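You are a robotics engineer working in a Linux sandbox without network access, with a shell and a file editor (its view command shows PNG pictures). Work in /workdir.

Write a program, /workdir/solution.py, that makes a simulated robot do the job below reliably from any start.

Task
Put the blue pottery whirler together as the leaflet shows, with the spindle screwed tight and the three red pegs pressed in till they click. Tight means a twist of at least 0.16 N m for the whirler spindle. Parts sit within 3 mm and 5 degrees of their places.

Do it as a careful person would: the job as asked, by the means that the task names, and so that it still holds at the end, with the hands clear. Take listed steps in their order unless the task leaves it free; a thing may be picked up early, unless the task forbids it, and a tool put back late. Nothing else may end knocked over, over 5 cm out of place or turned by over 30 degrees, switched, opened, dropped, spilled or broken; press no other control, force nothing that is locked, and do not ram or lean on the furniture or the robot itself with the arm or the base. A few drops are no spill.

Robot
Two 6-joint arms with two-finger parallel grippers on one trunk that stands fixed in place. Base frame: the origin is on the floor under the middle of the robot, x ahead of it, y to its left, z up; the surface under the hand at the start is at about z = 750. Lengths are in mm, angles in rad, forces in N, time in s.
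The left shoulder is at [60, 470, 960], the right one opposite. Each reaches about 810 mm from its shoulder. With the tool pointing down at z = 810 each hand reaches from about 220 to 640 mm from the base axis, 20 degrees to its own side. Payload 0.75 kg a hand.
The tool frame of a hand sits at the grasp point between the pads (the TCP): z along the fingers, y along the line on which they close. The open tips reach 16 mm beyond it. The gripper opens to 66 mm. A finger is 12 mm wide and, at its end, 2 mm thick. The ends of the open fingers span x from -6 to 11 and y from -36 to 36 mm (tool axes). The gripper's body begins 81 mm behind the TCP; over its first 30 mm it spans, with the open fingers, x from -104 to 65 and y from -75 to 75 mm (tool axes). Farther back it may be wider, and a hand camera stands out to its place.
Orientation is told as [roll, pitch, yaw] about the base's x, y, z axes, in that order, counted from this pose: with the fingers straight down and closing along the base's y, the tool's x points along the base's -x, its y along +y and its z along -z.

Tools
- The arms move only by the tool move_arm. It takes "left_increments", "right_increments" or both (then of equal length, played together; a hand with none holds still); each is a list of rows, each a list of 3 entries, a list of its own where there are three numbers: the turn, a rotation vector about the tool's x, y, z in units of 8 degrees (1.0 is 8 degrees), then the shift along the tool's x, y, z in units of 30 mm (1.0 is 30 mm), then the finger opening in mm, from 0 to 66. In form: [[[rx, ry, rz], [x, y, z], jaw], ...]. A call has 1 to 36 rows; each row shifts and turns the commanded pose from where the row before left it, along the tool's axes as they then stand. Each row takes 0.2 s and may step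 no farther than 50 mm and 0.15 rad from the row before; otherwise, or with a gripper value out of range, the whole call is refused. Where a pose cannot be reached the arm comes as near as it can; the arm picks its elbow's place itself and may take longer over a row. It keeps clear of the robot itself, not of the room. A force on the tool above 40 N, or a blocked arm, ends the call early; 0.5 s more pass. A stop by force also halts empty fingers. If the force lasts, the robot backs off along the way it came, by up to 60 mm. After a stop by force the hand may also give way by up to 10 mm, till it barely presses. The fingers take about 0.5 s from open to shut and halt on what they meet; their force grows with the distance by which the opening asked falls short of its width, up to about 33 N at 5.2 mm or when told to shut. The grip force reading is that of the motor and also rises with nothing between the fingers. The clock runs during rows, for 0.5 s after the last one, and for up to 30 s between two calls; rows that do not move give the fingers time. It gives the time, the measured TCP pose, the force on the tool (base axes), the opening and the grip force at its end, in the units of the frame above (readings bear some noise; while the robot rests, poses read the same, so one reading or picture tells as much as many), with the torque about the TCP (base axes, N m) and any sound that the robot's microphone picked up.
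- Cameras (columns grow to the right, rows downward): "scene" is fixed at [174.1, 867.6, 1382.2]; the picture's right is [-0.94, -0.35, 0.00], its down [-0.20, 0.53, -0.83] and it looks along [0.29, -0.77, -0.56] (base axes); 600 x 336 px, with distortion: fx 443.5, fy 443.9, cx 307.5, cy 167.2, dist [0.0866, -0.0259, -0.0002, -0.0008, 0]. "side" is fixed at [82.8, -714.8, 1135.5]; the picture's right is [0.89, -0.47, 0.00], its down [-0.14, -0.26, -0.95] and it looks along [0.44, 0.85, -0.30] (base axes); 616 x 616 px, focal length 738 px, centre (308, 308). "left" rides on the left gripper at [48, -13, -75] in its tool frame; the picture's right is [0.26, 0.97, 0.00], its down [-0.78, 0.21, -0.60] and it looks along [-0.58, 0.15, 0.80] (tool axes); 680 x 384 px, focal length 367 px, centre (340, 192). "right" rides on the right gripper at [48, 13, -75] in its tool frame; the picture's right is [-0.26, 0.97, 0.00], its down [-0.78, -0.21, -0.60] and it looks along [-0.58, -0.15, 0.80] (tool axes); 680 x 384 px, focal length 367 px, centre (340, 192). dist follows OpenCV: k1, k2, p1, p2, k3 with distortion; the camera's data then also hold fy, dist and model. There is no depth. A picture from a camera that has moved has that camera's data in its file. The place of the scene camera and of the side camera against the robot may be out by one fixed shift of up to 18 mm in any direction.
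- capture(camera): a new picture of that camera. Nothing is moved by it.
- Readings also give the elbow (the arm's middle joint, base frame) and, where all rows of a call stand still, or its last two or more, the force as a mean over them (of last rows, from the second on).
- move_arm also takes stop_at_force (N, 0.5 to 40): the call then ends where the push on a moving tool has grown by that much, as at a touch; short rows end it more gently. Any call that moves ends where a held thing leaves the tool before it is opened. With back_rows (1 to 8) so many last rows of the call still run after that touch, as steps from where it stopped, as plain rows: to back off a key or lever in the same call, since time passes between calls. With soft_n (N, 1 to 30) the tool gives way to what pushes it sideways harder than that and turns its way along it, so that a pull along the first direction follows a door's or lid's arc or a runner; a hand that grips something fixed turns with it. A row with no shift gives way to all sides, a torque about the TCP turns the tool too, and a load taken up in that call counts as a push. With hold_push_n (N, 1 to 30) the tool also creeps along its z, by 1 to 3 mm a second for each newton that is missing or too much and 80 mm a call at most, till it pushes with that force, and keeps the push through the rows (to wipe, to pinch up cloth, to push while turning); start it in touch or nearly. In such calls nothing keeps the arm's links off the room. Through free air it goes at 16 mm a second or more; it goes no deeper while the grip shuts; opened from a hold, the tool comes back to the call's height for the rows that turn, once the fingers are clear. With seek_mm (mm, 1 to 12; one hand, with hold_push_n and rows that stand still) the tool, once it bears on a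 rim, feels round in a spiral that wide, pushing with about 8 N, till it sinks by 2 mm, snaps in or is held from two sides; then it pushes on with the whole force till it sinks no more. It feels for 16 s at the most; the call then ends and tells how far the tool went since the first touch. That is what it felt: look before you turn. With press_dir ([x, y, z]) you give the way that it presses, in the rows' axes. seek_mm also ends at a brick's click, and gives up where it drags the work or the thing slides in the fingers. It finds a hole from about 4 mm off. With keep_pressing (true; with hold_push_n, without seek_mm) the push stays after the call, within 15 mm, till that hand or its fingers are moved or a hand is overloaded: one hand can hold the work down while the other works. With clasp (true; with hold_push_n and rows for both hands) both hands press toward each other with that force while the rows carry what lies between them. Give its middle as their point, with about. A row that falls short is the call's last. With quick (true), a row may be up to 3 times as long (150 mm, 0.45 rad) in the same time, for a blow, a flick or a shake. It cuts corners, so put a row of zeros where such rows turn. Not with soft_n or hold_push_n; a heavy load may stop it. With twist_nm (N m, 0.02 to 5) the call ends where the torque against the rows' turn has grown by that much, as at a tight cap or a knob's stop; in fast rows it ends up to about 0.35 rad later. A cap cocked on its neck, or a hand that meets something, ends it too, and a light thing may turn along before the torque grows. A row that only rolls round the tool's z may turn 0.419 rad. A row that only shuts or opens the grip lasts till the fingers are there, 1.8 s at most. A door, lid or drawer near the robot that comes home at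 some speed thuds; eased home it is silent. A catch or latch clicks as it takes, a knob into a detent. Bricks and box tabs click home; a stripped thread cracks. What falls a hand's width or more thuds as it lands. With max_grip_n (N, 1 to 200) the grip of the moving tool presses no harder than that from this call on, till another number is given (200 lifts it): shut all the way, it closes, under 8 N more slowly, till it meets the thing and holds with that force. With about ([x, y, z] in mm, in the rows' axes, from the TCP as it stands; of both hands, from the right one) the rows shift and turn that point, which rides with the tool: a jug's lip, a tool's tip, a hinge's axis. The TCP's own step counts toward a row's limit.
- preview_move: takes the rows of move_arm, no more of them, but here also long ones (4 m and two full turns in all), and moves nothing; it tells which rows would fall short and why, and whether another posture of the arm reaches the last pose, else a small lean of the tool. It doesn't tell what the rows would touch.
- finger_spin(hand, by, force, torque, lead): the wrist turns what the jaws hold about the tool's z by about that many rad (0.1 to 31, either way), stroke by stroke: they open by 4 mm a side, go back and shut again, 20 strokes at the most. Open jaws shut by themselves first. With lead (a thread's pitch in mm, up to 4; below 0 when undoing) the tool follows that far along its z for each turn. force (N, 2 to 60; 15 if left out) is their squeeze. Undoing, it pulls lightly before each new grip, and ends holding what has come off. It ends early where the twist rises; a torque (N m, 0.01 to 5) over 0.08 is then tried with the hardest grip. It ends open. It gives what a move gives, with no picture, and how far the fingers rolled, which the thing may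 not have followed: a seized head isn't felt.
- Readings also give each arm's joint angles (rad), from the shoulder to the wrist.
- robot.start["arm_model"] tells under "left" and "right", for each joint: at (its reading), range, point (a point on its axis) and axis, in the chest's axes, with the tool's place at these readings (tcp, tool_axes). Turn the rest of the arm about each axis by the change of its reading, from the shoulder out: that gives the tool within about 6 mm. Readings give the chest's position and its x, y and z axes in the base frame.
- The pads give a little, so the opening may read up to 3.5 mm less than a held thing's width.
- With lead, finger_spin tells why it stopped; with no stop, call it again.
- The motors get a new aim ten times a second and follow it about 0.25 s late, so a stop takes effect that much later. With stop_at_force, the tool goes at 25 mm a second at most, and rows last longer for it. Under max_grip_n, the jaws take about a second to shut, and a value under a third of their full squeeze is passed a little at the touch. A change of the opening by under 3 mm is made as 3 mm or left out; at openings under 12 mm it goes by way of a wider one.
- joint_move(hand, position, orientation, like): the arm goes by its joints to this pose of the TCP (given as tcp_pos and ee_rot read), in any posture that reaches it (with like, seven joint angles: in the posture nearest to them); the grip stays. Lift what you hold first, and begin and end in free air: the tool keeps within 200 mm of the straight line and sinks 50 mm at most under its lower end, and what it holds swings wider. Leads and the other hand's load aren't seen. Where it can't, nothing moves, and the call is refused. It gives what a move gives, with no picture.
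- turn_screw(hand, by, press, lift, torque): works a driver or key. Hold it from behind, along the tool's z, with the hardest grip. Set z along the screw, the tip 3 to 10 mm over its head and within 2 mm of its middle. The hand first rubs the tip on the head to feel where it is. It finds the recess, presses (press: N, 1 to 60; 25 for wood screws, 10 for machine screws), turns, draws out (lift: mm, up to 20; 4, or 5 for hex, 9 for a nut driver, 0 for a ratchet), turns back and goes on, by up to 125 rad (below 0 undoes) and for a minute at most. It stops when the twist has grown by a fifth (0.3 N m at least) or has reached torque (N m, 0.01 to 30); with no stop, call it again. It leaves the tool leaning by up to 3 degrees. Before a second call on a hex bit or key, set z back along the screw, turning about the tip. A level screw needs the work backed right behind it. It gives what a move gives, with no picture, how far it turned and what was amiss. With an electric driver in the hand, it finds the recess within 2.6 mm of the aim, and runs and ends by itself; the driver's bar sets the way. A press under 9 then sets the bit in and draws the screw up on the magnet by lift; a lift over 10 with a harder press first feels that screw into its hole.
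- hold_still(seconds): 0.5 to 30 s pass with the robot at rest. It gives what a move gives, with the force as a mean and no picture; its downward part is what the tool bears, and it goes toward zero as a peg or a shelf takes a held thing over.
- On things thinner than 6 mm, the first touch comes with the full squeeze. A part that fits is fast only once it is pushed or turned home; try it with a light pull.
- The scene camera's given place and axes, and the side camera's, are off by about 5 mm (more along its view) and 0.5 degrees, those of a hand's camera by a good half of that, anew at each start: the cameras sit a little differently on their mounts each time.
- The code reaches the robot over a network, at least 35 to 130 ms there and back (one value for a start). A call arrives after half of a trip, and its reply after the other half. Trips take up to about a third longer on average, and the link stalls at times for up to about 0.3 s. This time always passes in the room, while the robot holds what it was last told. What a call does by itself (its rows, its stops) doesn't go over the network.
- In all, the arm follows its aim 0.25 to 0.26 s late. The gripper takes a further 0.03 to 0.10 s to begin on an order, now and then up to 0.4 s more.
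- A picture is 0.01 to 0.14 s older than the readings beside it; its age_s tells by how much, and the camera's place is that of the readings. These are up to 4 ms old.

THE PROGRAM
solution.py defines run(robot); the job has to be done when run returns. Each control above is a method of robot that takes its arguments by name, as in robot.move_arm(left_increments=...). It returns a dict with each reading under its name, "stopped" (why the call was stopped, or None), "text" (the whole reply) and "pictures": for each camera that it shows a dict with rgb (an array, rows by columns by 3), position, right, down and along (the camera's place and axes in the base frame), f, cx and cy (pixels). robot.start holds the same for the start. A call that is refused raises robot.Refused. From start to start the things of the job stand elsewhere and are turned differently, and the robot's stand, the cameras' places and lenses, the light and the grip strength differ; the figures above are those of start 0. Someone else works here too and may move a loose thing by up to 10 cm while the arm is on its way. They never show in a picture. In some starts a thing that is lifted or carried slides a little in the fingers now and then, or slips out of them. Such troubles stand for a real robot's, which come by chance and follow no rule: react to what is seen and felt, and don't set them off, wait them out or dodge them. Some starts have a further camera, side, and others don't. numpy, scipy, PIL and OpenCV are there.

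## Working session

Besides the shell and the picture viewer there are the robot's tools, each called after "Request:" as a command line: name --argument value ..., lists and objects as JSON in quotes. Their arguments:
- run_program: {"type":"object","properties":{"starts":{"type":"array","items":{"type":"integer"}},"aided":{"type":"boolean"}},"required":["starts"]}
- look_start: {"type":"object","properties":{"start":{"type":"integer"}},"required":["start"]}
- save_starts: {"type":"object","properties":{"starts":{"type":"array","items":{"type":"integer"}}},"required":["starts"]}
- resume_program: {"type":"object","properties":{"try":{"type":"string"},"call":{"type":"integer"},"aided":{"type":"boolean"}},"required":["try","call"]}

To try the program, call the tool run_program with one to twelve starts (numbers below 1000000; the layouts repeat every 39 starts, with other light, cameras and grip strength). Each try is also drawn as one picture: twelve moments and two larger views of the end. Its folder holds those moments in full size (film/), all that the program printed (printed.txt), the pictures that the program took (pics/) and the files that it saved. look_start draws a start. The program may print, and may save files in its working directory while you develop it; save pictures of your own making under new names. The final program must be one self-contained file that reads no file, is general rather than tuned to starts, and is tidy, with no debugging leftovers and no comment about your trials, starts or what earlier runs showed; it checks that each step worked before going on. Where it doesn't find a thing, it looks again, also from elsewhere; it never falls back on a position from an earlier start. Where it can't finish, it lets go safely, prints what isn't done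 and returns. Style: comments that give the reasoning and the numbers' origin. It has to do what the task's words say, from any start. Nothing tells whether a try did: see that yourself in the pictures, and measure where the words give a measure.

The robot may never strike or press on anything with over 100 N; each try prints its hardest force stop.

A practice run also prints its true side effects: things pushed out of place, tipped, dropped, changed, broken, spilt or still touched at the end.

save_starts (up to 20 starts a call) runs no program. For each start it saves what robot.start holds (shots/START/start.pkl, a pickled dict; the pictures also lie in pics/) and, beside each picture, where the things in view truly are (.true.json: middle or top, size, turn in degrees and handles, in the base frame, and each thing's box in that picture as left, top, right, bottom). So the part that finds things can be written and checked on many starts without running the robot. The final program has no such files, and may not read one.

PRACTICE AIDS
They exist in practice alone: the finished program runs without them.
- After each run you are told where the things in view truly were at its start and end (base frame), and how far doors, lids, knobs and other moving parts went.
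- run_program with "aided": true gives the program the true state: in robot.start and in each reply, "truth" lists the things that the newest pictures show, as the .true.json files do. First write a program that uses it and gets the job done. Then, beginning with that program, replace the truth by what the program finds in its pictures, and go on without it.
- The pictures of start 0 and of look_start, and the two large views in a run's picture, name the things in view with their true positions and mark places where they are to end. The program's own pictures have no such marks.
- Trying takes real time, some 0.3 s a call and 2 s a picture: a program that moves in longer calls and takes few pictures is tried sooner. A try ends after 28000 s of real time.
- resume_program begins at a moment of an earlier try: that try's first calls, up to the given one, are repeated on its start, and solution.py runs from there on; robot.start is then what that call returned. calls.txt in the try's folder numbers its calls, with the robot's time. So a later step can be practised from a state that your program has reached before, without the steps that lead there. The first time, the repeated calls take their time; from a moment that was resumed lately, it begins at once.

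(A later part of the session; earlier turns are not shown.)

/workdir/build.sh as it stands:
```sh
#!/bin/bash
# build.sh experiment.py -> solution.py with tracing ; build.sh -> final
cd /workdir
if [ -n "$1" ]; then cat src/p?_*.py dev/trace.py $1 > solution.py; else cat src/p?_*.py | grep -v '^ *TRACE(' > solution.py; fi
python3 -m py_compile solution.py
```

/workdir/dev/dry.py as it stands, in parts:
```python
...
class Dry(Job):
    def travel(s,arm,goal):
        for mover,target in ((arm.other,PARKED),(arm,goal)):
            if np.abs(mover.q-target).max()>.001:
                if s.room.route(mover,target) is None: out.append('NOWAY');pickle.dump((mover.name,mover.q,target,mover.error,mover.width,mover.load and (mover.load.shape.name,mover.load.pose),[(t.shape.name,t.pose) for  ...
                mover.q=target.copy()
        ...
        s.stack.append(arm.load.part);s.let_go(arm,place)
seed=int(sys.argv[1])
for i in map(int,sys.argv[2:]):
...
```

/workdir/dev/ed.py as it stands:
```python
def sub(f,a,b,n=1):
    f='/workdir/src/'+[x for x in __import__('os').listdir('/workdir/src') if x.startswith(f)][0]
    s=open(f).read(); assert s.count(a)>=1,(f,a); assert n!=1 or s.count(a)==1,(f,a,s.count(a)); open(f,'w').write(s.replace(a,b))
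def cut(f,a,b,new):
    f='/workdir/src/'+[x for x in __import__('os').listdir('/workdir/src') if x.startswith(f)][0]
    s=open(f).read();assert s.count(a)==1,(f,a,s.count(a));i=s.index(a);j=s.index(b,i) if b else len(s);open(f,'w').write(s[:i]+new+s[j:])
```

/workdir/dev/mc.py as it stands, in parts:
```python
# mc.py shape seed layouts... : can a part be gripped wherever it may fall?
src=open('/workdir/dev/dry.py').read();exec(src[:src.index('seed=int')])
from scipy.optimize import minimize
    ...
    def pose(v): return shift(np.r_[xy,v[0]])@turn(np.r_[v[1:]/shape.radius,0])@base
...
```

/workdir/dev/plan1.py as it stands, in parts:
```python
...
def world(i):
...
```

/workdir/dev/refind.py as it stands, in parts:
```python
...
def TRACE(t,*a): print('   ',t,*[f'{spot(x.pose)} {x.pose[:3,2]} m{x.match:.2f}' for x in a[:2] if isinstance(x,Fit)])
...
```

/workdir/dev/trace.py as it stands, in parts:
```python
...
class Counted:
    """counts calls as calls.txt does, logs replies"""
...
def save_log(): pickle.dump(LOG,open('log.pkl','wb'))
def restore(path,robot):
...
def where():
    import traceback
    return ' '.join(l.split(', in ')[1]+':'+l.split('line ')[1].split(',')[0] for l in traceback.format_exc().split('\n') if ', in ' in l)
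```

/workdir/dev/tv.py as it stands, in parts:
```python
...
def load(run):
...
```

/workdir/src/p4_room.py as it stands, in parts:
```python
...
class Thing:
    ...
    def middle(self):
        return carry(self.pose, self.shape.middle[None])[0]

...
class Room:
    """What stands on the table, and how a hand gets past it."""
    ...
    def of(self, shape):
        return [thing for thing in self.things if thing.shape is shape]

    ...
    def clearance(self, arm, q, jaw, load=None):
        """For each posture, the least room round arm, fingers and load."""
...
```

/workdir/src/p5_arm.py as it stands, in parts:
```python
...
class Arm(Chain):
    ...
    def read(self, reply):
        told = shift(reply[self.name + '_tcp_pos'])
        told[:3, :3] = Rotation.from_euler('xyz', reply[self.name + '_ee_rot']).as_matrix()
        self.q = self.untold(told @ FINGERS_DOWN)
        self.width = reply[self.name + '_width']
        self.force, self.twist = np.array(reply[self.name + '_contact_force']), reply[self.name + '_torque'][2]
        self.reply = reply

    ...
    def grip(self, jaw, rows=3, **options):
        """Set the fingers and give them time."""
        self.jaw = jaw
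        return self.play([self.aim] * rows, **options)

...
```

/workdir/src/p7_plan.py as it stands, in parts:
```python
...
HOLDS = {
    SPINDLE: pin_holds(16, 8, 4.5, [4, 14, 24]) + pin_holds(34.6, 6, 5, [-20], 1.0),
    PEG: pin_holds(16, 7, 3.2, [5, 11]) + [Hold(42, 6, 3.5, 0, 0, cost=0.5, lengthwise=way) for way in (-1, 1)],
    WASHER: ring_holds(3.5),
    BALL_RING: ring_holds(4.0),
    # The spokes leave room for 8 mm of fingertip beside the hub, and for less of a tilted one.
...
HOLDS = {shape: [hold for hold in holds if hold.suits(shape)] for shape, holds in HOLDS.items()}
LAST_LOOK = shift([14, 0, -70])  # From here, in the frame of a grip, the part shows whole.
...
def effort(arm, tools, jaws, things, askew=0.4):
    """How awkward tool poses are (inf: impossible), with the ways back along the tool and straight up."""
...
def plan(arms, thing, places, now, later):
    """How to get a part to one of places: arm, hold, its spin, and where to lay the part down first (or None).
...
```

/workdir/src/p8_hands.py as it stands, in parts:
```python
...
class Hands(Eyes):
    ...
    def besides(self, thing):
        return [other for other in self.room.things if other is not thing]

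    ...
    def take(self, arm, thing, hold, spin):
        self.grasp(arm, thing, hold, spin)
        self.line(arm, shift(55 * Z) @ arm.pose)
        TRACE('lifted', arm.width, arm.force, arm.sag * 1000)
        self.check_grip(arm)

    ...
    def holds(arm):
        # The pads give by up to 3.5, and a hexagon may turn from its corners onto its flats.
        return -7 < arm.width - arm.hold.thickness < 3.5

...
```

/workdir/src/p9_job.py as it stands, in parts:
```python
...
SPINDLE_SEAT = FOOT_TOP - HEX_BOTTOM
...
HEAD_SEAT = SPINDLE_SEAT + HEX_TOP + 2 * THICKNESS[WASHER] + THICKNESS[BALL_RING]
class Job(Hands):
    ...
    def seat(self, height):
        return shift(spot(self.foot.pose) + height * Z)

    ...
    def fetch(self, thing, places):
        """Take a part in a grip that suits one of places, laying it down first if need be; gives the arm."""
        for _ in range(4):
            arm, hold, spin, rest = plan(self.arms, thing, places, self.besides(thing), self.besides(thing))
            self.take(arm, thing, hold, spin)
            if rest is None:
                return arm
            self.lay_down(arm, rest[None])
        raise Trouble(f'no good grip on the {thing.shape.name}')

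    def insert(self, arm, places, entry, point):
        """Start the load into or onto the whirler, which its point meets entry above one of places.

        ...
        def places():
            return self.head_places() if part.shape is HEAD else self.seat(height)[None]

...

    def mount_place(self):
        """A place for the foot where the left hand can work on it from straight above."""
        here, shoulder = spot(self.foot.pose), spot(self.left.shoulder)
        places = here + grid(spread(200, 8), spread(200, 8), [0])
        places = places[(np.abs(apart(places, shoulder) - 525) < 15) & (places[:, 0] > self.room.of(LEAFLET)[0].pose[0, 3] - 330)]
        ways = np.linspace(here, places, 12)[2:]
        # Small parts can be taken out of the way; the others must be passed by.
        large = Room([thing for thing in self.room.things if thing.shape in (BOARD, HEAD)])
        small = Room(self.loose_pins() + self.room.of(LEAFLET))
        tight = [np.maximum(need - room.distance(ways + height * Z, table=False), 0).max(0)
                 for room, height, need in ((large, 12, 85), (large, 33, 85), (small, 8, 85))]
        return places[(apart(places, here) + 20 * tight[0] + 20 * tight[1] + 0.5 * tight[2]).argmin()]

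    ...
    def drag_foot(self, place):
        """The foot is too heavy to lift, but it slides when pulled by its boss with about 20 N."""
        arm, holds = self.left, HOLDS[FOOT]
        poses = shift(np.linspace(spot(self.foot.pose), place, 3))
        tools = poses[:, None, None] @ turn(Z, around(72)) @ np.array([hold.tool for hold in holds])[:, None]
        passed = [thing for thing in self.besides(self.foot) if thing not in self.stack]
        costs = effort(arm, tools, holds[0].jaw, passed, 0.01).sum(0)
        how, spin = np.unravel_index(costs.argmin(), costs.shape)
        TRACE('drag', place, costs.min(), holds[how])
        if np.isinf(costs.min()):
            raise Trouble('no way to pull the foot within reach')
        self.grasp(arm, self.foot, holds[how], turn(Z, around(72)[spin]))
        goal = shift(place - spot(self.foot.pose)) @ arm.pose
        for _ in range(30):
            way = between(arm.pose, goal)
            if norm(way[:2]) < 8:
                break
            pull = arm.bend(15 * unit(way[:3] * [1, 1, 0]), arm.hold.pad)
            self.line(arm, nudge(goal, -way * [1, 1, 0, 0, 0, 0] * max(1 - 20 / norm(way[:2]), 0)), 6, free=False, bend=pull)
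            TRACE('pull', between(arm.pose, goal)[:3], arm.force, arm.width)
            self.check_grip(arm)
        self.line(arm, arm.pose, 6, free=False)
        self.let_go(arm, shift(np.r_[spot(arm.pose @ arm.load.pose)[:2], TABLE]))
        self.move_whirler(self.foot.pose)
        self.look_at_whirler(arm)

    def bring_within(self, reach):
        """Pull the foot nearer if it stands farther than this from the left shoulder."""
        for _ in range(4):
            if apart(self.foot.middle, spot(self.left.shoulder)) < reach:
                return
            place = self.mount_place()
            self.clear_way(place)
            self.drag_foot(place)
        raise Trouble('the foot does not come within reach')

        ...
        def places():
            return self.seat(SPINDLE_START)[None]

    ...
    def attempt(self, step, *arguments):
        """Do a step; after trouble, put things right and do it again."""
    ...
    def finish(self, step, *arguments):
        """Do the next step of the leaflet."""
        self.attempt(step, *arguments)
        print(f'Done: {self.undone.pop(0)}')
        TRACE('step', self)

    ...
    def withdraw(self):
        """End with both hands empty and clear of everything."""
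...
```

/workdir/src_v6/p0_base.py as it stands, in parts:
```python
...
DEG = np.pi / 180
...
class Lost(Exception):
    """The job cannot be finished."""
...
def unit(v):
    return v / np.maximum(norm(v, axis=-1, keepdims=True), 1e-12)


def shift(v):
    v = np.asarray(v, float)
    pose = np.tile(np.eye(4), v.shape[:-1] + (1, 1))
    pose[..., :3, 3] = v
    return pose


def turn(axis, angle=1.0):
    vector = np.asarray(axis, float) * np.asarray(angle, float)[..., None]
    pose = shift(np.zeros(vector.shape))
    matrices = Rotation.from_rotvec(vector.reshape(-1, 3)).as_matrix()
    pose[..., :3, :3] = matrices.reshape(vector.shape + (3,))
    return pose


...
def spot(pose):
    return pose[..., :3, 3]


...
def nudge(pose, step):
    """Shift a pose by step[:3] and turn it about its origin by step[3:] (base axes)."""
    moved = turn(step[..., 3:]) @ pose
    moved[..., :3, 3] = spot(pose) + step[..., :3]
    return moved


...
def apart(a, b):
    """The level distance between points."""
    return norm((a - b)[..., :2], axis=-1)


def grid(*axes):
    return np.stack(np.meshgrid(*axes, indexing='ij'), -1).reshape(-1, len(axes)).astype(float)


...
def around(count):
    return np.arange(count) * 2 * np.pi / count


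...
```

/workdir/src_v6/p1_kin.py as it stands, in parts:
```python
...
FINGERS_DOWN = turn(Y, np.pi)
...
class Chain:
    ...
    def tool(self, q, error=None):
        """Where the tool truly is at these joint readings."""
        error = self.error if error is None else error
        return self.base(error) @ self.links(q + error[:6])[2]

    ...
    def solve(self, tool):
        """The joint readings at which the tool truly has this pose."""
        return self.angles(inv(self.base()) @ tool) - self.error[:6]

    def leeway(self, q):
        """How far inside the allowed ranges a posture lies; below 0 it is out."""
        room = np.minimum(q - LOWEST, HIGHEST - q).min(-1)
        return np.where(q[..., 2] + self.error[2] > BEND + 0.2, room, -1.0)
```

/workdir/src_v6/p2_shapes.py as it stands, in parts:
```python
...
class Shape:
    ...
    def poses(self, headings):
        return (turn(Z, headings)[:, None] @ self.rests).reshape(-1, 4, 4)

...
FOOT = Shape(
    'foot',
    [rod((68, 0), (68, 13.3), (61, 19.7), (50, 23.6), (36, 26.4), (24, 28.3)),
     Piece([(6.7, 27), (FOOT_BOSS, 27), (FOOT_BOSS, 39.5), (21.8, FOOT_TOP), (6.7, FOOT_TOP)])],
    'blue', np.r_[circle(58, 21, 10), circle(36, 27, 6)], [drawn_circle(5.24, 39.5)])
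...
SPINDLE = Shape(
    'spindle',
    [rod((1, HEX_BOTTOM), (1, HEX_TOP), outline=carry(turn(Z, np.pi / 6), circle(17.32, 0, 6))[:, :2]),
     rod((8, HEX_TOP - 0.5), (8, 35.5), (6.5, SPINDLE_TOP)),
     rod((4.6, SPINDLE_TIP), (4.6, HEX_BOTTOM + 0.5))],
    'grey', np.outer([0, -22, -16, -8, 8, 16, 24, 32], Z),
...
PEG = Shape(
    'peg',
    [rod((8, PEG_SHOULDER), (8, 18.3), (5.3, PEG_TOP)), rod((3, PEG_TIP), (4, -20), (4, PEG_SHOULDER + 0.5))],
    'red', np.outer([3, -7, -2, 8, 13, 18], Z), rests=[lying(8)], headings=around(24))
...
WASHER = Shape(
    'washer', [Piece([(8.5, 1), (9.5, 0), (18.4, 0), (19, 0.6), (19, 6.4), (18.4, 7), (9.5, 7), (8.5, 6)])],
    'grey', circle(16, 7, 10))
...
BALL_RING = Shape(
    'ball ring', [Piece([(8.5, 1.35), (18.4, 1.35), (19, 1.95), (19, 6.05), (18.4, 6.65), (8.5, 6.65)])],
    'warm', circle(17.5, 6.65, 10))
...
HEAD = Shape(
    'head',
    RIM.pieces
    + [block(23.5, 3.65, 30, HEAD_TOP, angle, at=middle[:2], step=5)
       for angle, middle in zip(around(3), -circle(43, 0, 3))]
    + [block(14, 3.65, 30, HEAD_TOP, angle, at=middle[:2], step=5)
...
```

```bash
cd /workdir && cat > /tmp/h2.py <<'E'
src=open('/workdir/dev/dry.py').read();exec(src[:src.index('seed=int')])
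for i,ang,rad in [(10,337,110),(11,9,90),(11,354,100),(12,7,139),(12,329,92),(14,357,138),(15,266,87),(15,339,123),(16,10,141),(16,295,146)]:
    e=world(i);e.stack=[];e.head=None;e.astray=[];e.left.other,e.right.other=e.right,e.left;e.room.unknown=25
    for a in e.arms:
        a.grip=lambda *x:0;a.bend=lambda *x:0;a.force=0;a.sag=0;type(a).pose=property(lambda a:a.tool(a.q))
    r=e.room;e.bring_within(556);W=r.of(WASHER)
    for part,h in [(r.of(SPINDLE)[0],SPINDLE_SEAT),(W[0],58),(r.of(BALL_RING)[0],65),(W[1],73),(r.of(HEAD)[0],HEAD_SEAT)]: part.pose=e.seat(h)
    peg=r.of(PEG)[0];xy=e.foot.middle[:2]+rad*np.array([np.cos(ang*DEG),np.sin(ang*DEG)]);room=Room(e.besides(peg));res=[]
    for hd in around(6)/2:
        peg.pose=shift(np.r_[xy,750])@PEG.poses(np.array([hd]))[0];s=''
        tools=(peg.pose@turn(Z,around(72))@np.array([h.entry for h in HOLDS[PEG]])[:,None]);jaws=np.repeat([h.jaw for h in HOLDS[PEG]],72);tools=tools.reshape(-1,4,4)
        ok0=(tools[:,2,2]<-.3)&(abs(tools[:,2,1])<.4);tools=tools[ok0];jaws=jaws[ok0]
        for a in e.arms:
            ok=np.ones(len(tools),bool);c=[]
            for T,j,res_ in ((tools,jaws,0),(tools@shift(-20*Z),jaws,0),(tools@LAST_LOOK,jaws*0+66,3),(shift(55*Z)@tools,jaws,3)):
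                q=a.solve(T);ok&=a.leeway(q)>0
                if not c: c.append(ok.sum())
                if ok.any(): ok[ok]=room.clearance(a,q[ok],j[ok])>.6+res_
                c.append(ok.sum())
            s+=a.name[0]+','.join(map(str,c))+' '
        res.append(s)
    # any fingertip contact at all
    rng=np.random.default_rng(0);n=20000;T=shift(np.r_[xy,756])@turn(Z,rng.uniform(0,7,n))@turn(Y,rng.uniform(0,80,n)*DEG)@turn(Z,rng.uniform(0,7,n))@FINGERS_DOWN@shift(-16*Z);c=[]
    for a in e.arms:
        q=a.solve(T);q=q[a.leeway(q)>0];c.append((len(q),(room.clearance(a,q,0.)>2).sum() if len(q) else 0))
    print(i,ang,rad,round(apart(e.foot.middle,spot(e.left.shoulder))),'|'.join(res),c,flush=True)
E
OMP_NUM_THREADS=1 timeout 560 python3 /tmp/h2.py
```

```text
10 337 110 535 l366,0,0,0,0 r0,0,0,0,0 |l274,0,0,0,0 r0,0,0,0,0 |l251,0,0,0,0 r0,0,0,0,0 |l460,0,0,0,0 r0,0,0,0,0 |l499,0,0,0,0 r0,0,0,0,0 |l478,0,0,0,0 r1,0,0,0,0  [(3737, np.int64(0)), (114, np.int64(0))]
11 9 90 535 l564,0,0,0,0 r0,0,0,0,0 |l574,4,3,3,1 r0,0,0,0,0 |l617,26,26,26,12 r0,0,0,0,0 |l766,6,4,4,0 r0,0,0,0,0 |l681,0,0,0,0 r0,0,0,0,0 |l610,0,0,0,0 r0,0,0,0,0  [(6544, np.int64(13)), (0, 0)]
11 354 100 535 l472,0,0,0,0 r0,0,0,0,0 |l411,0,0,0,0 r0,0,0,0,0 |l418,1,1,1,0 r0,0,0,0,0 |l590,0,0,0,0 r0,0,0,0,0 |l605,0,0,0,0 r0,0,0,0,0 |l494,0,0,0,0 r0,0,0,0,0  [(4782, np.int64(1)), (0, 0)]
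12 7 139 535 l379,2,0,0,0 r0,0,0,0,0 |l317,8,0,0,0 r0,0,0,0,0 |l261,10,6,6,6 r0,0,0,0,0 |l455,40,26,26,24 r0,0,0,0,0 |l541,15,2,2,2 r0,0,0,0,0 |l490,1,0,0,0 r0,0,0,0,0  [(3944, np.int64(21)), (0, 0)]
12 329 92 535 l438,0,0,0,0 r12,0,0,0,0 |l363,0,0,0,0 r42,0,0,0,0 |l387,0,0,0,0 r45,0,0,0,0 |l571,0,0,0,0 r17,0,0,0,0 |l531,0,0,0,0 r22,0,0,0,0 |l508,0,0,0,0 r11,0,0,0,0  [(4417, np.int64(0)), (731, np.int64(0))]
14 357 138 535 l321,2,0,0,0 r0,0,0,0,0 |l237,1,0,0,0 r0,0,0,0,0 |l185,3,0,0,0 r0,0,0,0,0 |l372,12,4,3,0 r0,0,0,0,0 |l490,9,0,0,0 r0,0,0,0,0 |l418,2,0,0,0 r0,0,0,0,0  [(3379, np.int64(3)), (0, 0)]
15 266 87 535 l556,0,0,0,0 r764,0,0,0,0 |l534,0,0,0,0 r634,0,0,0,0 |l683,0,0,0,0 r612,3,3,3,3 |l728,0,0,0,0 r724,33,33,33,14 |l567,0,0,0,0 r815,2,2,2,0 |l673,0,0,0,0 r920,0,0,0,0  [(6076, np.int64(0)), (9184, np.int64(0))]
15 339 123 535 l298,0,0,0,0 r147,1,1,1,1 |l217,0,0,0,0 r228,0,0,0,0 |l253,0,0,0,0 r227,2,1,1,1 |l453,1,0,0,0 r153,5,5,5,5 |l470,0,0,0,0 r75,1,1,1,1 |l464,0,0,0,0 r70,0,0,0,0  [(3459, np.int64(1)), (2321, np.int64(10))]
16 10 141 535 l395,4,3,3,3 r0,0,0,0,0 |l340,0,0,0,0 r0,0,0,0,0 |l289,17,16,16,16 r0,0,0,0,0 |l466,69,55,55,53 r0,0,0,0,0 |l564,13,5,5,5 r0,0,0,0,0 |l486,2,0,0,0 r0,0,0,0,0  [(4094, np.int64(75)), (0, 0)]
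16 295 146 535 l169,0,0,0,0 r296,0,0,0,0 |l80,0,0,0,0 r316,8,8,8,7 |l111,0,0,0,0 r326,7,7,7,7 |l302,1,0,0,0 r293,15,15,15,14 |l364,3,0,0,0 r207,6,6,6,6 |l375,0,0,0,0 r260,0,0,0,0  [(2433, np.int64(0)), (3510, np.int64(0))]
```

```bash
cd /workdir && python3 - <<'E'
exec(open('dev/ed.py').read())
sub('p9',"""        for _ in range(4):
            arm, hold, spin, rest = plan(self.arms, thing, places, self.besides(thing), self.besides(thing))
            self.take(arm, thing, hold, spin)
""","""        for _ in range(4):
            try:
                arm, hold, spin, rest = plan(self.arms, thing, places, self.besides(thing), self.besides(thing))
            except Missing:
                # If it has fallen against the foot's far side, the foot can be pulled from under it.
                if not self.head and apart(thing.middle, self.foot.middle) < FOOT.radius + thing.shape.radius:
                    self.bring_within(max(self.stretch() - 40, 430))
                raise
            self.take(arm, thing, hold, spin)
""")
sub('p9',"""    def mount_place(self):
        \"\"\"A place for the foot where the left hand can work on it from straight above.\"\"\"
""","""    def stretch(self):
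        return apart(self.foot.middle, spot(self.left.shoulder))

    def mount_place(self, stretch):
        \"\"\"A place for the foot, about this far from the left shoulder, to which it can be pulled.\"\"\"
""")
sub('p9',"apart(places, shoulder) - 525)","apart(places, shoulder) - stretch)")
sub('p9',"""            if apart(self.foot.middle, spot(self.left.shoulder)) < reach:
                return
            place = self.mount_place()
""","""            if self.stretch() < reach:
                return
            place = self.mount_place(reach - 31)
""")
sub('p9',"""        passed = [thing for thing in self.besides(self.foot) if thing not in self.stack]
        costs = effort(arm, tools, holds[0].jaw, passed, 0.01).sum(0)
""","""        passed = [thing for thing in self.besides(self.foot) if thing not in self.stack]
        costs = (effort(arm, tools[0], holds[0].jaw, self.besides(self.foot), 0.01)
                 + effort(arm, tools[1:], holds[0].jaw, passed, 0.01).sum(0))
""")
E
cat > dev/e20.py <<'E'
# continue the job from a checkpoint, with deliberate drops: DROPS = {step name: [(angle from +x, radius, height over place)]}
def run(robot):
    robot=Counted(robot);e=restore(STATE,robot);e.astray=[];r=e.room
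    for t in r.things: t.__dict__.setdefault('match',1.)
    def truth(part):
        T=[t for t in robot.capture(camera='scene').get('truth',[]) if part.shape.name.split()[-1] in t['name']]
        return [(t['centre'],t.get('tilt')) for t in T]
    def drop(part,places,ang,rad,up):
        def go():
            arm=e.fetch(part,places());place=places()[0];place=shift(np.r_[e.foot.middle[:2]+rad*np.array([np.cos(ang*DEG),np.sin(ang*DEG)]),750+up])@turn(Z,np.arctan2(place[1,0],place[0,0]))
            q=arm.solve(place@turn(Z,around(72))@inv(arm.load.pose));ok=(arm.leeway(q)>0)&(r.clearance(arm,q,arm.width,arm.load)>5)
            if not ok.any():
                q=arm.solve(place@turn(np.cross(unit((spot(place)-spot(arm.shoulder))*[1,1,0]),Z),.3)@turn(Z,around(72))@inv(arm.load.pose));ok=(arm.leeway(q)>0)&(r.clearance(arm,q,arm.width,arm.load)>5)
            q=q[ok];e.travel(arm,q[np.abs(q-arm.q).max(1).argmin()]);return arm
        arm=e.attempt(go);TRACE('DROP',arm.pose@arm.load.pose);arm.grip(arm.hold.jaw+4);arm.grip(0,5)
        e.attempt(e.recover);TRACE('FOUND',part.middle,part.pose[:3,2],truth(part))
    try: script(e,r,drop)
    except Exception as x: print('CRASH',repr(x),where())
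    e.withdraw();save_log()
E
cat > /tmp/t.py <<'E'
STATE="/workdir/runs/043_start130/state_264.pkl"
def script(e,r,drop):
    head,=r.of(HEAD)
    for ang,rad in ((280,88),(335,88),(0,80),(320,95)):
        drop(head,e.head_places,ang,rad,60)
    e.attempt(e.ready_pegs);e.finish(e.slip_on,head,HEAD_SEAT)
    for peg in sorted(r.of(PEG),key=lambda peg: peg.middle[1]): e.finish(e.press_in,peg)
E
cat dev/e20.py /tmp/t.py > dev/e21.py; ./build.sh dev/e21.py; sed -n 262,266p runs/043_start130/calls.txt | cut -c1-150
```

```text
262 619.9 s move_arm
263 621.3 s move_arm
264 621.4 s capture
265 637.3 s move_arm
266 641.5 s move_arm
```

Request:
resume_program --try "043_start130" --call 264 --aided true

```text
start 130: the program ran to its end; ended at 919 s after 211 calls; force stops 0; side effects: none; picture: runs/044_start130/film.png
truly, at the start (base frame, mm): bearing washer middle [396.0, -76.0, 779.0], turned 90.0 degrees; ball ring middle [471.0, -77.0, 780.0], turned 90.0 degrees; bearing washer middle [546.0, -77.0, 779.0], turned 90.0 degrees; spoked whirler head middle [438.0, 304.0, 770.0], turned -93.0 degrees; whirler spindle middle [304.0, 157.0, 763.0], turned 34.0 degrees; centring peg middle [640.0, -145.0, 758.0], turned 166.0 degrees; centring peg middle [281.0, 46.0, 758.0], turned -127.0 degrees; centring peg middle [594.0, 64.0, 758.0], turned -178.0 degrees; whirler parts board middle [487.0, -47.0, 765.0], turned -90.0 degrees; cast whirler foot middle [460.0, 115.0, 771.0], turned -90.0 degrees
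truly, at the end (base frame, mm): bearing washer middle [459.0, 115.0, 826.0], turned 103.0 degrees; ball ring middle [460.0, 115.0, 819.0], turned 10.0 degrees; bearing washer middle [459.0, 115.0, 811.0], turned 68.0 degrees; spoked whirler head middle [554.0, 243.0, 770.0], turned -90.0 degrees; whirler spindle middle [459.0, 115.0, 821.0], turned -74.0 degrees; centring peg middle [640.0, -145.0, 758.0], turned 166.0 degrees; centring peg middle [281.0, 46.0, 758.0], turned -127.0 degrees; centring peg middle [594.0, 64.0, 758.0], turned -178.0 degrees
truly, parts that move: door lever turns from 0 (shut) to 40 (open) degrees: -0 at the start, -0 to -0 on the way, -0 at the end
Trouble: attempt to get argmin of an empty sequence
Trouble: stopped in row 4 (left hand): the held thing left the tool; the commanded pose is now the measured one
Trouble: attempt to get argmin of an empty sequence
Trouble: attempt to get argmin of an empty sequence
Trouble: attempt to get argmin of an empty sequence
Trouble: attempt to get argmin of an empty sequence
Trouble: attempt to get argmin of an empty sequence
Trouble: attempt to get argmin of an empty sequence
Trouble: attempt to get argmin of an empty sequence
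Trouble: attempt to get argmin of an empty sequence
Trouble: attempt to get argmin of an empty sequence
Trouble: attempt to get argmin of an empty sequence
CRASH Lost('the trouble does not end') run:2467 script:2474 drop:2465 attempt:2343
```

```bash
cd /workdir && sed -i 's/ang,rad,60)/ang,rad,92)/' /tmp/t.py && cat dev/e20.py /tmp/t.py > dev/e21.py; ./build.sh dev/e21.py
```

```text
(no output)
```

Request:
resume_program --try "043_start130" --call 264 --aided true

```text
start 130: the program ran to its end; ended at 905 s after 215 calls; force stops 0; side effects: none; picture: runs/045_start130/film.png
truly, at the start (base frame, mm): bearing washer middle [396.0, -76.0, 779.0], turned 90.0 degrees; ball ring middle [471.0, -77.0, 780.0], turned 90.0 degrees; bearing washer middle [546.0, -77.0, 779.0], turned 90.0 degrees; spoked whirler head middle [438.0, 304.0, 770.0], turned -93.0 degrees; whirler spindle middle [304.0, 157.0, 763.0], turned 34.0 degrees; centring peg middle [640.0, -145.0, 758.0], turned 166.0 degrees; centring peg middle [281.0, 46.0, 758.0], turned -127.0 degrees; centring peg middle [594.0, 64.0, 758.0], turned -178.0 degrees; whirler parts board middle [487.0, -47.0, 765.0], turned -90.0 degrees; cast whirler foot middle [460.0, 115.0, 771.0], turned -90.0 degrees
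truly, at the end (base frame, mm): bearing washer middle [459.0, 115.0, 826.0], turned 103.0 degrees; ball ring middle [460.0, 115.0, 819.0], turned 10.0 degrees; bearing washer middle [459.0, 115.0, 811.0], turned 68.0 degrees; spoked whirler head middle [359.0, 327.0, 770.0], turned -91.0 degrees; whirler spindle middle [459.0, 115.0, 821.0], turned -74.0 degrees; centring peg middle [640.0, -145.0, 758.0], turned 166.0 degrees; centring peg middle [281.0, 46.0, 758.0], turned -127.0 degrees; centring peg middle [594.0, 64.0, 758.0], turned -178.0 degrees
Trouble: attempt to get argmin of an empty sequence
Trouble: attempt to get argmin of an empty sequence
Trouble: attempt to get argmin of an empty sequence
Trouble: attempt to get argmin of an empty sequence
Trouble: attempt to get argmin of an empty sequence
Trouble: stopped in row 4 (left hand): the held thing left the tool; the commanded pose is now the measured one
Trouble: attempt to get argmin of an empty sequence
Trouble: attempt to get argmin of an empty sequence
Trouble: stopped in row 4 (left hand): the held thing left the tool; the commanded pose is now the measured one
Trouble: attempt to get argmin of an empty sequence
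Trouble: attempt to get argmin of an empty sequence
Trouble: attempt to get argmin of an empty sequence
CRASH Lost('the trouble does not end') run:2467 script:2474 drop:2465 attempt:2343
```

```bash
cd /workdir && python3 - <<'E'
s=open('dev/e20.py').read()
i=s.index("            q=arm.solve(place@turn(Z,around(72))");j=s.index("            q=q[ok]")
s=s[:i]+"""            for tilt,rise in grid([0,.15,.3,.45],[0,10,20,30]):
                q=arm.solve(shift(rise*Z)@nudge(place,np.r_[0,0,0,tilt*np.cross(unit((spot(place)-spot(arm.shoulder))*[1,1,0]),Z)])@turn(Z,around(72))@inv(arm.load.pose));ok=(arm.leeway(q)>0)&(r.clearance(arm,q,arm.width,arm.load)>3)
                if ok.any(): break
            else: raise Lost('harness')
"""+s[j:]
open('dev/e20.py','w').write(s)
E
cat dev/e20.py /tmp/t.py > dev/e21.py; ./build.sh dev/e21.py
```

```text
(no output)
```

Request:
resume_program --try "043_start130" --call 264 --aided true

```text
start 130: the program ran to its end; ended at 1528 s after 258 calls; force stops 0; side effects: none; picture: runs/046_start130/film.png
truly, at the start (base frame, mm): bearing washer middle [396.0, -76.0, 779.0], turned 90.0 degrees; ball ring middle [471.0, -77.0, 780.0], turned 90.0 degrees; bearing washer middle [546.0, -77.0, 779.0], turned 90.0 degrees; spoked whirler head middle [438.0, 304.0, 770.0], turned -93.0 degrees; whirler spindle middle [304.0, 157.0, 763.0], turned 34.0 degrees; centring peg middle [640.0, -145.0, 758.0], turned 166.0 degrees; centring peg middle [281.0, 46.0, 758.0], turned -127.0 degrees; centring peg middle [594.0, 64.0, 758.0], turned -178.0 degrees; whirler parts board middle [487.0, -47.0, 765.0], turned -90.0 degrees; cast whirler foot middle [460.0, 115.0, 771.0], turned -90.0 degrees
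truly, at the end (base frame, mm): bearing washer middle [424.0, 150.0, 826.0], turned 124.0 degrees; ball ring middle [424.0, 150.0, 819.0], turned 34.0 degrees; bearing washer middle [424.0, 150.0, 811.0], turned 70.0 degrees; spoked whirler head middle [508.0, 109.0, 774.0], turned -125.0 degrees; whirler spindle middle [424.0, 150.0, 821.0], turned -73.0 degrees; centring peg middle [301.0, -65.0, 758.0], turned 32.0 degrees; centring peg middle [369.0, 315.0, 758.0], turned -60.0 degrees; centring peg middle [605.0, 24.0, 758.0], turned 98.0 degrees
Trouble: the foot is not where it was
Trouble: the head cannot be gripped as it seems to lie
Trouble: the peg cannot be gripped as it seems to lie
Trouble: the peg cannot be gripped as it seems to lie
Trouble: the peg cannot be gripped as it seems to lie
Trouble: the peg cannot be gripped as it seems to lie
Trouble: the peg cannot be gripped as it seems to lie
Trouble: the peg cannot be gripped as it seems to lie
Trouble: the peg cannot be gripped as it seems to lie
Trouble: the peg cannot be gripped as it seems to lie
Trouble: the peg cannot be gripped as it seems to lie
Trouble: the peg cannot be gripped as it seems to lie
Trouble: the peg cannot be gripped as it seems to lie
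Trouble: the peg cannot be gripped as it seems to lie
CRASH Lost('the trouble does not end') run:2468 script:2476 attempt:2343
```

View /workdir/runs/046_start130/film.png

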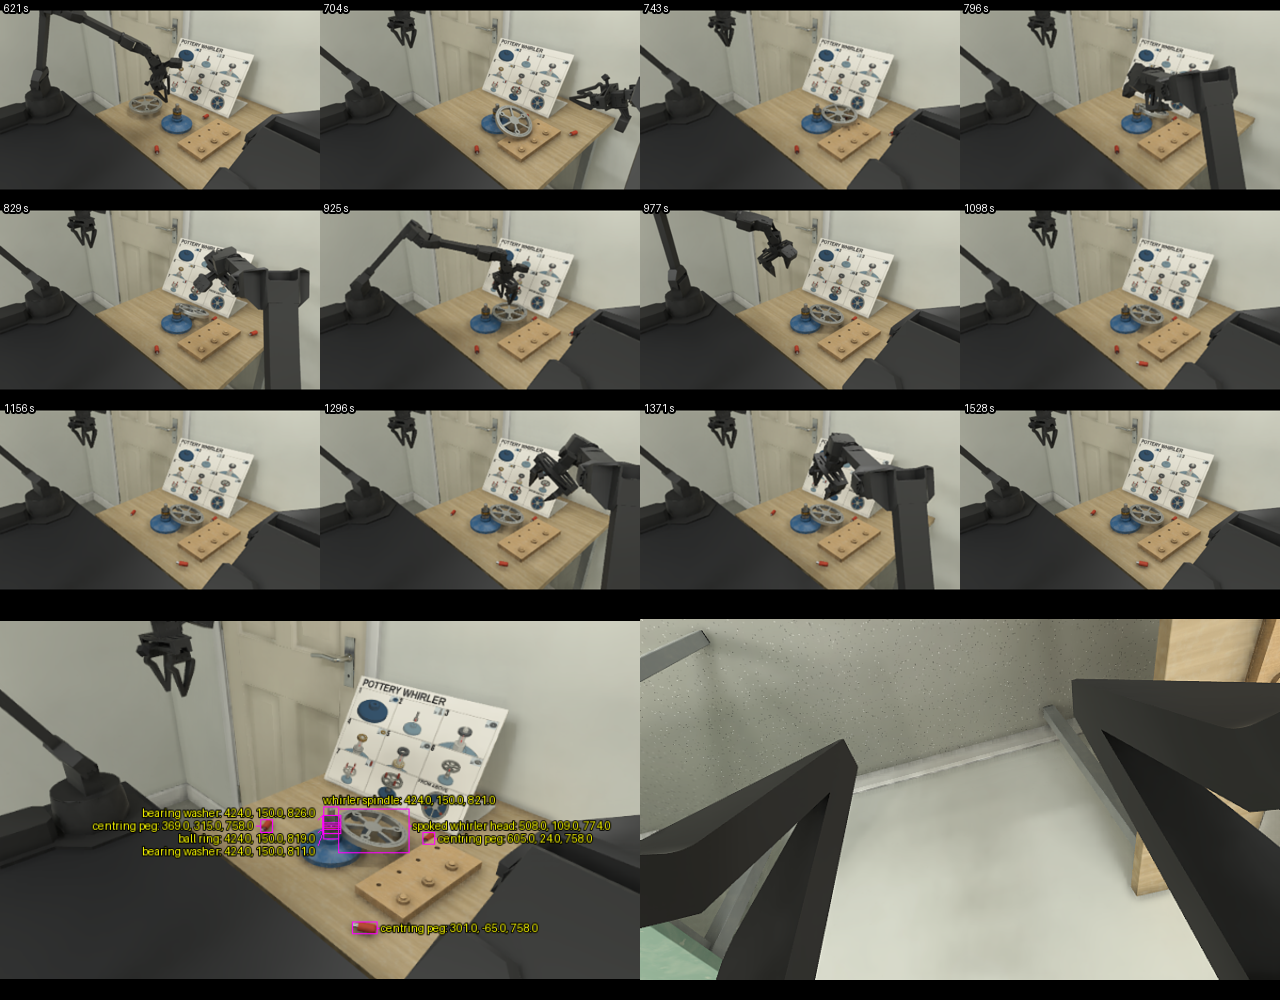

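```bash
cd /workdir && grep -v " search\| fallen\| near \| at \| lower " runs/046_start130/trace.txt | cut -c1-220 | head -100
```

```text
#264 t0 c2 restore left [-0.53 -1.1   3.17  0.84 -3.01 -1.13] 0.00 None
#264 t0 c2 restore right [-1.01 -1.04  1.07  1.07 -1.03 -0.98] 0.00 None
#264 t0 c3 plan <head [443.22 301.35 750.  ] z[0. 0. 1.]> 0.01 left H(w42 jaw62 h40 tilt-4 c0.0) P[0. 0. 0.]z[0. 0. 1.] None
#266 t628 c3 before <head [443.22 301.35 750.  ] z[0. 0. 1.]> [head [442.23 301.6  749.42] z[-0. -0.  1.] m0.74 v0.68 t0.98]
#271 t634 c3 gripped 41.10 [-0.03 -0.04  0.92] [-2.5  0.8  1.5]
#272 t636 c3 lifted 41.10 [ 0.2  0.2 -9.6] [ 0.04 20.06 11.35  1.65  1.83 -4.88]
#273 t640 c4 DROP P[480.02  27.65 836.17]z[-0.1   0.11  0.99]
#291 t673 c45 FOUND [477.24  36.76 794.82] [ 0.04 -0.41  0.91] [([471.0, 38.0, 795.0], 25)]
#291 t673 c45 plan <head [476.47  45.02 776.62] z[ 0.04 -0.41  0.91]> 3.03 left H(w42 jaw62 h40 tilt28 c1.5) P[0. 0. 0.]z[0. 0. 1.] None
#294 t712 c46 before <head [476.47  45.02 776.62] z[ 0.04 -0.41  0.91]> [head [476.34  44.85 776.55] z[ 0.04 -0.41  0.91] m0.86 v0.67 t0.98]
#298 t718 c46 gripped 41.30 [-1.52  2.45  0.28] [-1.8  1.2  1.3]
#299 t720 c46 lifted 41.30 [ 0.1 -1.6 -9.1] [ 2.68 16.79 15.57  3.09 -0.67 -2.25]
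#300 t723 c46 DROP P[542.12  81.65 834.55]z[ 0.01 -0.01  1.  ]
#313 t748 c51 FOUND [565.41  71.3  770.  ] [0. 0. 1.] [([558.0, 73.0, 770.0], 1)]
#313 t748 c51 plan <head [565.41  71.3  750.  ] z[0. 0. 1.]> 2.15 left H(w42 jaw62 h40 tilt22 c1.5) P[0. 0. 0.]z[0. 0. 1.] None
#315 t757 c51 before <head [565.41  71.3  750.  ] z[0. 0. 1.]> [head [562.98  72.02 749.85] z[ 0.02 -0.    1.  ] m0.88 v0.62 t0.98]
#321 t764 c51 gripped 41.30 [-0.38  0.41  0.65] [ 1.9 -1.4  1.5]
#322 t765 c51 lifted 41.10 [ 8.1 -6.  -7.7] [-0.56 17.93 17.4  -3.4  -5.31 -3.62]
#323 t767 c52 DROP P[541.16 112.94 829.49]z[0.03 0.   1.  ]
#339 t799 c110 FOUND [554.5  109.7  774.56] [0.39 0.01 0.92] [([548.0, 112.0, 776.0], 23)]
#339 t799 c111 plan <head [546.66 109.42 756.17] z[0.39 0.01 0.92]> inf left H(w42 jaw62 h40 tilt8 c0.0) P[0. 0. 0.]z[0. 0. 1.] None
#339 t799 c114 drag [424.73 153.85 750.49] 0.03 H(w48 jaw64 h37 tilt0 c0.0)
#342 t845 c114 before <foot [464.73 113.85 750.49] z[0. 0. 1.]> [foot [464.67 113.68 750.15] z[ 0.01 -0.    1.  ] m0.55 v0.76 t0.41]
#342 t845 c114 trouble the foot is not where it was fetch:1897 plan:1589 attempt:2337 go:2460 fetch:1901 bring_within:2107 drag_foot:2085 grasp:1631
#350 t866 c116 plan <head [546.66 109.42 756.17] z[0.39 0.01 0.92]> inf left H(w42 jaw62 h40 tilt8 c0.0) P[0. 0. 0.]z[0. 0. 1.] None
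#350 t866 c118 drag [424.2  153.28 750.  ] 0.03 H(w48 jaw64 h37 tilt0 c0.0)
#352 t875 c119 before <foot [464.2  113.28 750.  ] z[0. 0. 1.]> [foot [463.92 113.81 750.17] z[0. 0. 1.] m0.51 v0.76 t0.82]
#359 t884 c119 gripped 47.70 [0.01 0.13 0.8 ] [-8.3  6.2  0. ]
#360 t886 c119 pull [-22.04  22.51   0.33] [ 13.3 -14.    3. ] 47.70
#361 t888 c119 pull [-4.7   4.69  1.13] [ 12.9 -12.6   3.5] 47.70
#363 t891 c119 released [ 0.43 -0.27 -0.09]
#367 t896 c119 whirler <foot [428.3  148.36 750.  ] z[0. 0. 1.]> [foot [429.02 148.24 749.89] z[0. 0. 1.] m0.83 v0.46 t0.95]
#367 t896 c119 trouble the head cannot be gripped as it seems to lie attempt:2337 go:2460 fetch:1897 plan:1589
#374 t911 c125 plan <head [545.59 113.57 746.67] z[-0.01 -0.01  1.  ]> 0.29 left H(w42 jaw62 h40 tilt8 c0.0) P[0. 0. 0.]z[0. 0. 1.] None
#377 t926 c125 before <head [545.59 113.57 746.67] z[-0.01 -0.01  1.  ]> [head [544.61 113.17 749.29] z[-0.01 -0.01  1.  ] m0.80 v0.67 t0.98]
#384 t934 c125 gripped 41.40 [-0.01 -0.03 -0.64] [-7.7  5.9 -0.2]
#385 t935 c125 lifted 41.40 [ 5.1 -4.7 -9.4] [-0.03 13.26 26.64  2.98 -8.78  1.67]
#386 t937 c125 DROP P[492.3   87.45 828.1 ]z[ 0.02 -0.02  1.  ]
#399 t960 c143 FOUND [513.85 106.71 772.33] [ 0.18 -0.11  0.98] [([508.0, 109.0, 774.0], 12)]
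#399 t960 c156 plan <peg [ 641.26 -150.94  758.  ] z[ 0.96 -0.27  0.  ]> 6.06 right H(w42 jaw54 h0 tilt29 c0.5) P[0. 0. 0.]z[0. 0. 1.] P[302.36 -63.14 758.  ]z[ 0.5  -0.87  0.  ]
#402 t998 c156 before <peg [ 641.26 -150.94  758.  ] z[ 0.96 -0.27  0.  ]> [peg [ 641.55 -150.27  756.8 ] z[ 0.97 -0.26  0.  ] m0.79 v1.00 t0.95]
#410 t1006 c156 gripped 41.00 [-0.19 -0.17  1.23] [10.4  2.8  1. ]
#411 t1008 c156 lifted 41.00 [ 6.3  2.3 -4.7] [ 4.26 19.59 11.29 -7.35 -2.62  2.04]
#418 t1027 c156 released [-0.34  0.51 -1.48]
#420 t1031 c163 plan <peg [301.76 -64.59 758.  ] z[ 0.5  -0.87  0.  ]> 1.83 right H(w16 jaw30 h5 tilt-42 c0.0) P[0. 0. 0.]z[0. 0. 1.] None
#420 t1031 c173 plan <peg [598.61  59.57 758.  ] z[1.   0.02 0.  ]> inf left H(w16 jaw30 h5 tilt66 c0.0) P[0. 0. 0.]z[0. 0. 1.] None
#420 t1031 c173 trouble the peg cannot be gripped as it seems to lie attempt:2337 ready_pegs:2071 relay:2052 plan:1589
#428 t1069 c199 plan <peg [285.87  46.46 758.  ] z[0.62 0.79 0.  ]> 4.28 left H(w16 jaw30 h5 tilt90 c0.0) P[0. 0. 0.]z[0. 0. 1.] P[372.36 314.86 758.  ]z[0.87 0.5  0.  ]
#431 t1102 c199 before <peg [285.87  46.46 758.  ] z[0.62 0.79 0.  ]> [peg [287.12  43.17 758.13] z[0.6  0.8  0.01] m0.89 v1.00 t0.93]
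#438 t1110 c199 gripped 14.40 [ 0.44 -2.23  1.74] [ 1.2 -1.6  0.5]
#439 t1112 c199 lifted 14.40 [-0.2 -0.2 -4.4] [ 0.05 15.39 10.36  0.66 -3.14 -3.68]
#448 t1123 c199 released [-0.38  0.9  -5.08]
#450 t1126 c207 plan <peg [372.8 313.1 758. ] z[0.87 0.5  0.  ]> 1.76 left H(w16 jaw30 h5 tilt-42 c0.0) P[0. 0. 0.]z[0. 0. 1.] None
#450 t1126 c214 plan <peg [301.76 -64.59 758.  ] z[ 0.5  -0.87  0.  ]> 1.83 right H(w16 jaw30 h5 tilt-42 c0.0) P[0. 0. 0.]z[0. 0. 1.] None
#450 t1126 c221 plan <peg [613.02  20.54 754.74] z[ 0.98  0.17 -0.  ]> inf left H(w16 jaw30 h5 tilt66 c0.0) P[0. 0. 0.]z[0. 0. 1.] None
#450 t1126 c221 trouble the peg cannot be gripped as it seems to lie attempt:2337 ready_pegs:2071 relay:2052 plan:1589
#457 t1159 c234 plan <peg [301.76 -64.59 758.  ] z[ 0.5  -0.87  0.  ]> 1.83 right H(w16 jaw30 h5 tilt-42 c0.0) P[0. 0. 0.]z[0. 0. 1.] None
#457 t1159 c242 plan <peg [372.8 313.1 758. ] z[0.87 0.5  0.  ]> 1.76 left H(w16 jaw30 h5 tilt-42 c0.0) P[0. 0. 0.]z[0. 0. 1.] None
#457 t1159 c250 plan <peg [609.97  18.25 758.83] z[ 0.95  0.25 -0.19]> inf left H(w16 jaw30 h5 tilt66 c0.0) P[0. 0. 0.]z[0. 0. 1.] None
#457 t1159 c250 trouble the peg cannot be gripped as it seems to lie attempt:2337 ready_pegs:2071 relay:2052 plan:1589
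#463 t1195 c259 plan <peg [301.76 -64.59 758.  ] z[ 0.5  -0.87  0.  ]> 1.83 right H(w16 jaw30 h5 tilt-42 c0.0) P[0. 0. 0.]z[0. 0. 1.] None
#463 t1195 c267 plan <peg [372.8 313.1 758. ] z[0.87 0.5  0.  ]> 1.76 left H(w16 jaw30 h5 tilt-42 c0.0) P[0. 0. 0.]z[0. 0. 1.] None
#463 t1195 c276 plan <peg [608.72  18.65 758.  ] z[0.99 0.13 0.  ]> inf left H(w16 jaw30 h5 tilt66 c0.0) P[0. 0. 0.]z[0. 0. 1.] None
#463 t1195 c276 trouble the peg cannot be gripped as it seems to lie attempt:2337 ready_pegs:2071 relay:2052 plan:1589
#470 t1232 c285 plan <peg [301.76 -64.59 758.  ] z[ 0.5  -0.87  0.  ]> 1.83 right H(w16 jaw30 h5 tilt-42 c0.0) P[0. 0. 0.]z[0. 0. 1.] None
#470 t1232 c292 plan <peg [372.8 313.1 758. ] z[0.87 0.5  0.  ]> 1.76 left H(w16 jaw30 h5 tilt-42 c0.0) P[0. 0. 0.]z[0. 0. 1.] None
#470 t1232 c301 plan <peg [612.97  19.58 753.21] z[ 0.99  0.17 -0.  ]> inf left H(w16 jaw30 h5 tilt66 c0.0) P[0. 0. 0.]z[0. 0. 1.] None
#470 t1232 c301 trouble the peg cannot be gripped as it seems to lie attempt:2337 ready_pegs:2071 relay:2052 plan:1589
#477 t1268 c311 plan <peg [301.76 -64.59 758.  ] z[ 0.5  -0.87  0.  ]> 1.83 right H(w16 jaw30 h5 tilt-42 c0.0) P[0. 0. 0.]z[0. 0. 1.] None
#477 t1268 c319 plan <peg [372.8 313.1 758. ] z[0.87 0.5  0.  ]> 1.76 left H(w16 jaw30 h5 tilt-42 c0.0) P[0. 0. 0.]z[0. 0. 1.] None
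#477 t1268 c328 plan <peg [612.62  19.94 754.37] z[0.98 0.17 0.  ]> inf left H(w16 jaw30 h5 tilt66 c0.0) P[0. 0. 0.]z[0. 0. 1.] None
#477 t1268 c328 trouble the peg cannot be gripped as it seems to lie attempt:2337 ready_pegs:2071 relay:2052 plan:1589
#484 t1307 c336 plan <peg [301.76 -64.59 758.  ] z[ 0.5  -0.87  0.  ]> 1.83 right H(w16 jaw30 h5 tilt-42 c0.0) P[0. 0. 0.]z[0. 0. 1.] None
#484 t1307 c344 plan <peg [372.8 313.1 758. ] z[0.87 0.5  0.  ]> 1.76 left H(w16 jaw30 h5 tilt-42 c0.0) P[0. 0. 0.]z[0. 0. 1.] None
#484 t1307 c353 plan <peg [618.88  20.89 754.02] z[-0.99 -0.12  0.  ]> inf left H(w16 jaw30 h5 tilt66 c0.0) P[0. 0. 0.]z[0. 0. 1.] None
#484 t1307 c353 trouble the peg cannot be gripped as it seems to lie attempt:2337 ready_pegs:2071 relay:2052 plan:1589
#491 t1344 c362 plan <peg [301.76 -64.59 758.  ] z[ 0.5  -0.87  0.  ]> 1.83 right H(w16 jaw30 h5 tilt-42 c0.0) P[0. 0. 0.]z[0. 0. 1.] None
#491 t1344 c370 plan <peg [372.8 313.1 758. ] z[0.87 0.5  0.  ]> 1.76 left H(w16 jaw30 h5 tilt-42 c0.0) P[0. 0. 0.]z[0. 0. 1.] None
#491 t1344 c380 plan <peg [609.54  19.02 758.  ] z[0.99 0.12 0.  ]> inf left H(w16 jaw30 h5 tilt66 c0.0) P[0. 0. 0.]z[0. 0. 1.] None
#491 t1344 c380 trouble the peg cannot be gripped as it seems to lie attempt:2337 ready_pegs:2071 relay:2052 plan:1589
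#498 t1380 c392 plan <peg [301.76 -64.59 758.  ] z[ 0.5  -0.87  0.  ]> 1.83 right H(w16 jaw30 h5 tilt-42 c0.0) P[0. 0. 0.]z[0. 0. 1.] None
#498 t1380 c400 plan <peg [372.8 313.1 758. ] z[0.87 0.5  0.  ]> 1.76 left H(w16 jaw30 h5 tilt-42 c0.0) P[0. 0. 0.]z[0. 0. 1.] None
#498 t1380 c410 plan <peg [614.87  20.39 753.49] z[ 0.99  0.14 -0.  ]> inf left H(w16 jaw30 h5 tilt66 c0.0) P[0. 0. 0.]z[0. 0. 1.] None
#498 t1380 c410 trouble the peg cannot be gripped as it seems to lie attempt:2337 ready_pegs:2071 relay:2052 plan:1589
#505 t1420 c424 plan <peg [301.76 -64.59 758.  ] z[ 0.5  -0.87  0.  ]> 1.83 right H(w16 jaw30 h5 tilt-42 c0.0) P[0. 0. 0.]z[0. 0. 1.] None
#505 t1420 c431 plan <peg [372.8 313.1 758. ] z[0.87 0.5  0.  ]> 1.76 left H(w16 jaw30 h5 tilt-42 c0.0) P[0. 0. 0.]z[0. 0. 1.] None
#505 t1420 c440 plan <peg [612.23  22.27 758.  ] z[0.99 0.16 0.  ]> inf left H(w16 jaw30 h5 tilt66 c0.0) P[0. 0. 0.]z[0. 0. 1.] None
#505 t1420 c440 trouble the peg cannot be gripped as it seems to lie attempt:2337 ready_pegs:2071 relay:2052 plan:1589
#511 t1458 c449 plan <peg [301.76 -64.59 758.  ] z[ 0.5  -0.87  0.  ]> 1.83 right H(w16 jaw30 h5 tilt-42 c0.0) P[0. 0. 0.]z[0. 0. 1.] None
#511 t1458 c456 plan <peg [372.8 313.1 758. ] z[0.87 0.5  0.  ]> 1.76 left H(w16 jaw30 h5 tilt-42 c0.0) P[0. 0. 0.]z[0. 0. 1.] None
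#511 t1458 c464 plan <peg [609.26  18.75 758.  ] z[0.99 0.14 0.  ]> inf left H(w16 jaw30 h5 tilt66 c0.0) P[0. 0. 0.]z[0. 0. 1.] None
#511 t1458 c464 trouble the peg cannot be gripped as it seems to lie attempt:2337 ready_pegs:2071 relay:2052 plan:1589
#518 t1495 c474 plan <peg [301.76 -64.59 758.  ] z[ 0.5  -0.87  0.  ]> 1.83 right H(w16 jaw30 h5 tilt-42 c0.0) P[0. 0. 0.]z[0. 0. 1.] None
#518 t1495 c481 plan <peg [372.8 313.1 758. ] z[0.87 0.5  0.  ]> 1.76 left H(w16 jaw30 h5 tilt-42 c0.0) P[0. 0. 0.]z[0. 0. 1.] None
#518 t1495 c490 plan <peg [613.21  19.57 758.  ] z[0.99 0.15 0.  ]> inf left H(w16 jaw30 h5 tilt66 c0.0) P[0. 0. 0.]z[0. 0. 1.] None
#518 t1495 c490 trouble the peg cannot be gripped as it seems to lie attempt:2337 ready_pegs:2071 relay:2052 plan:1589
```

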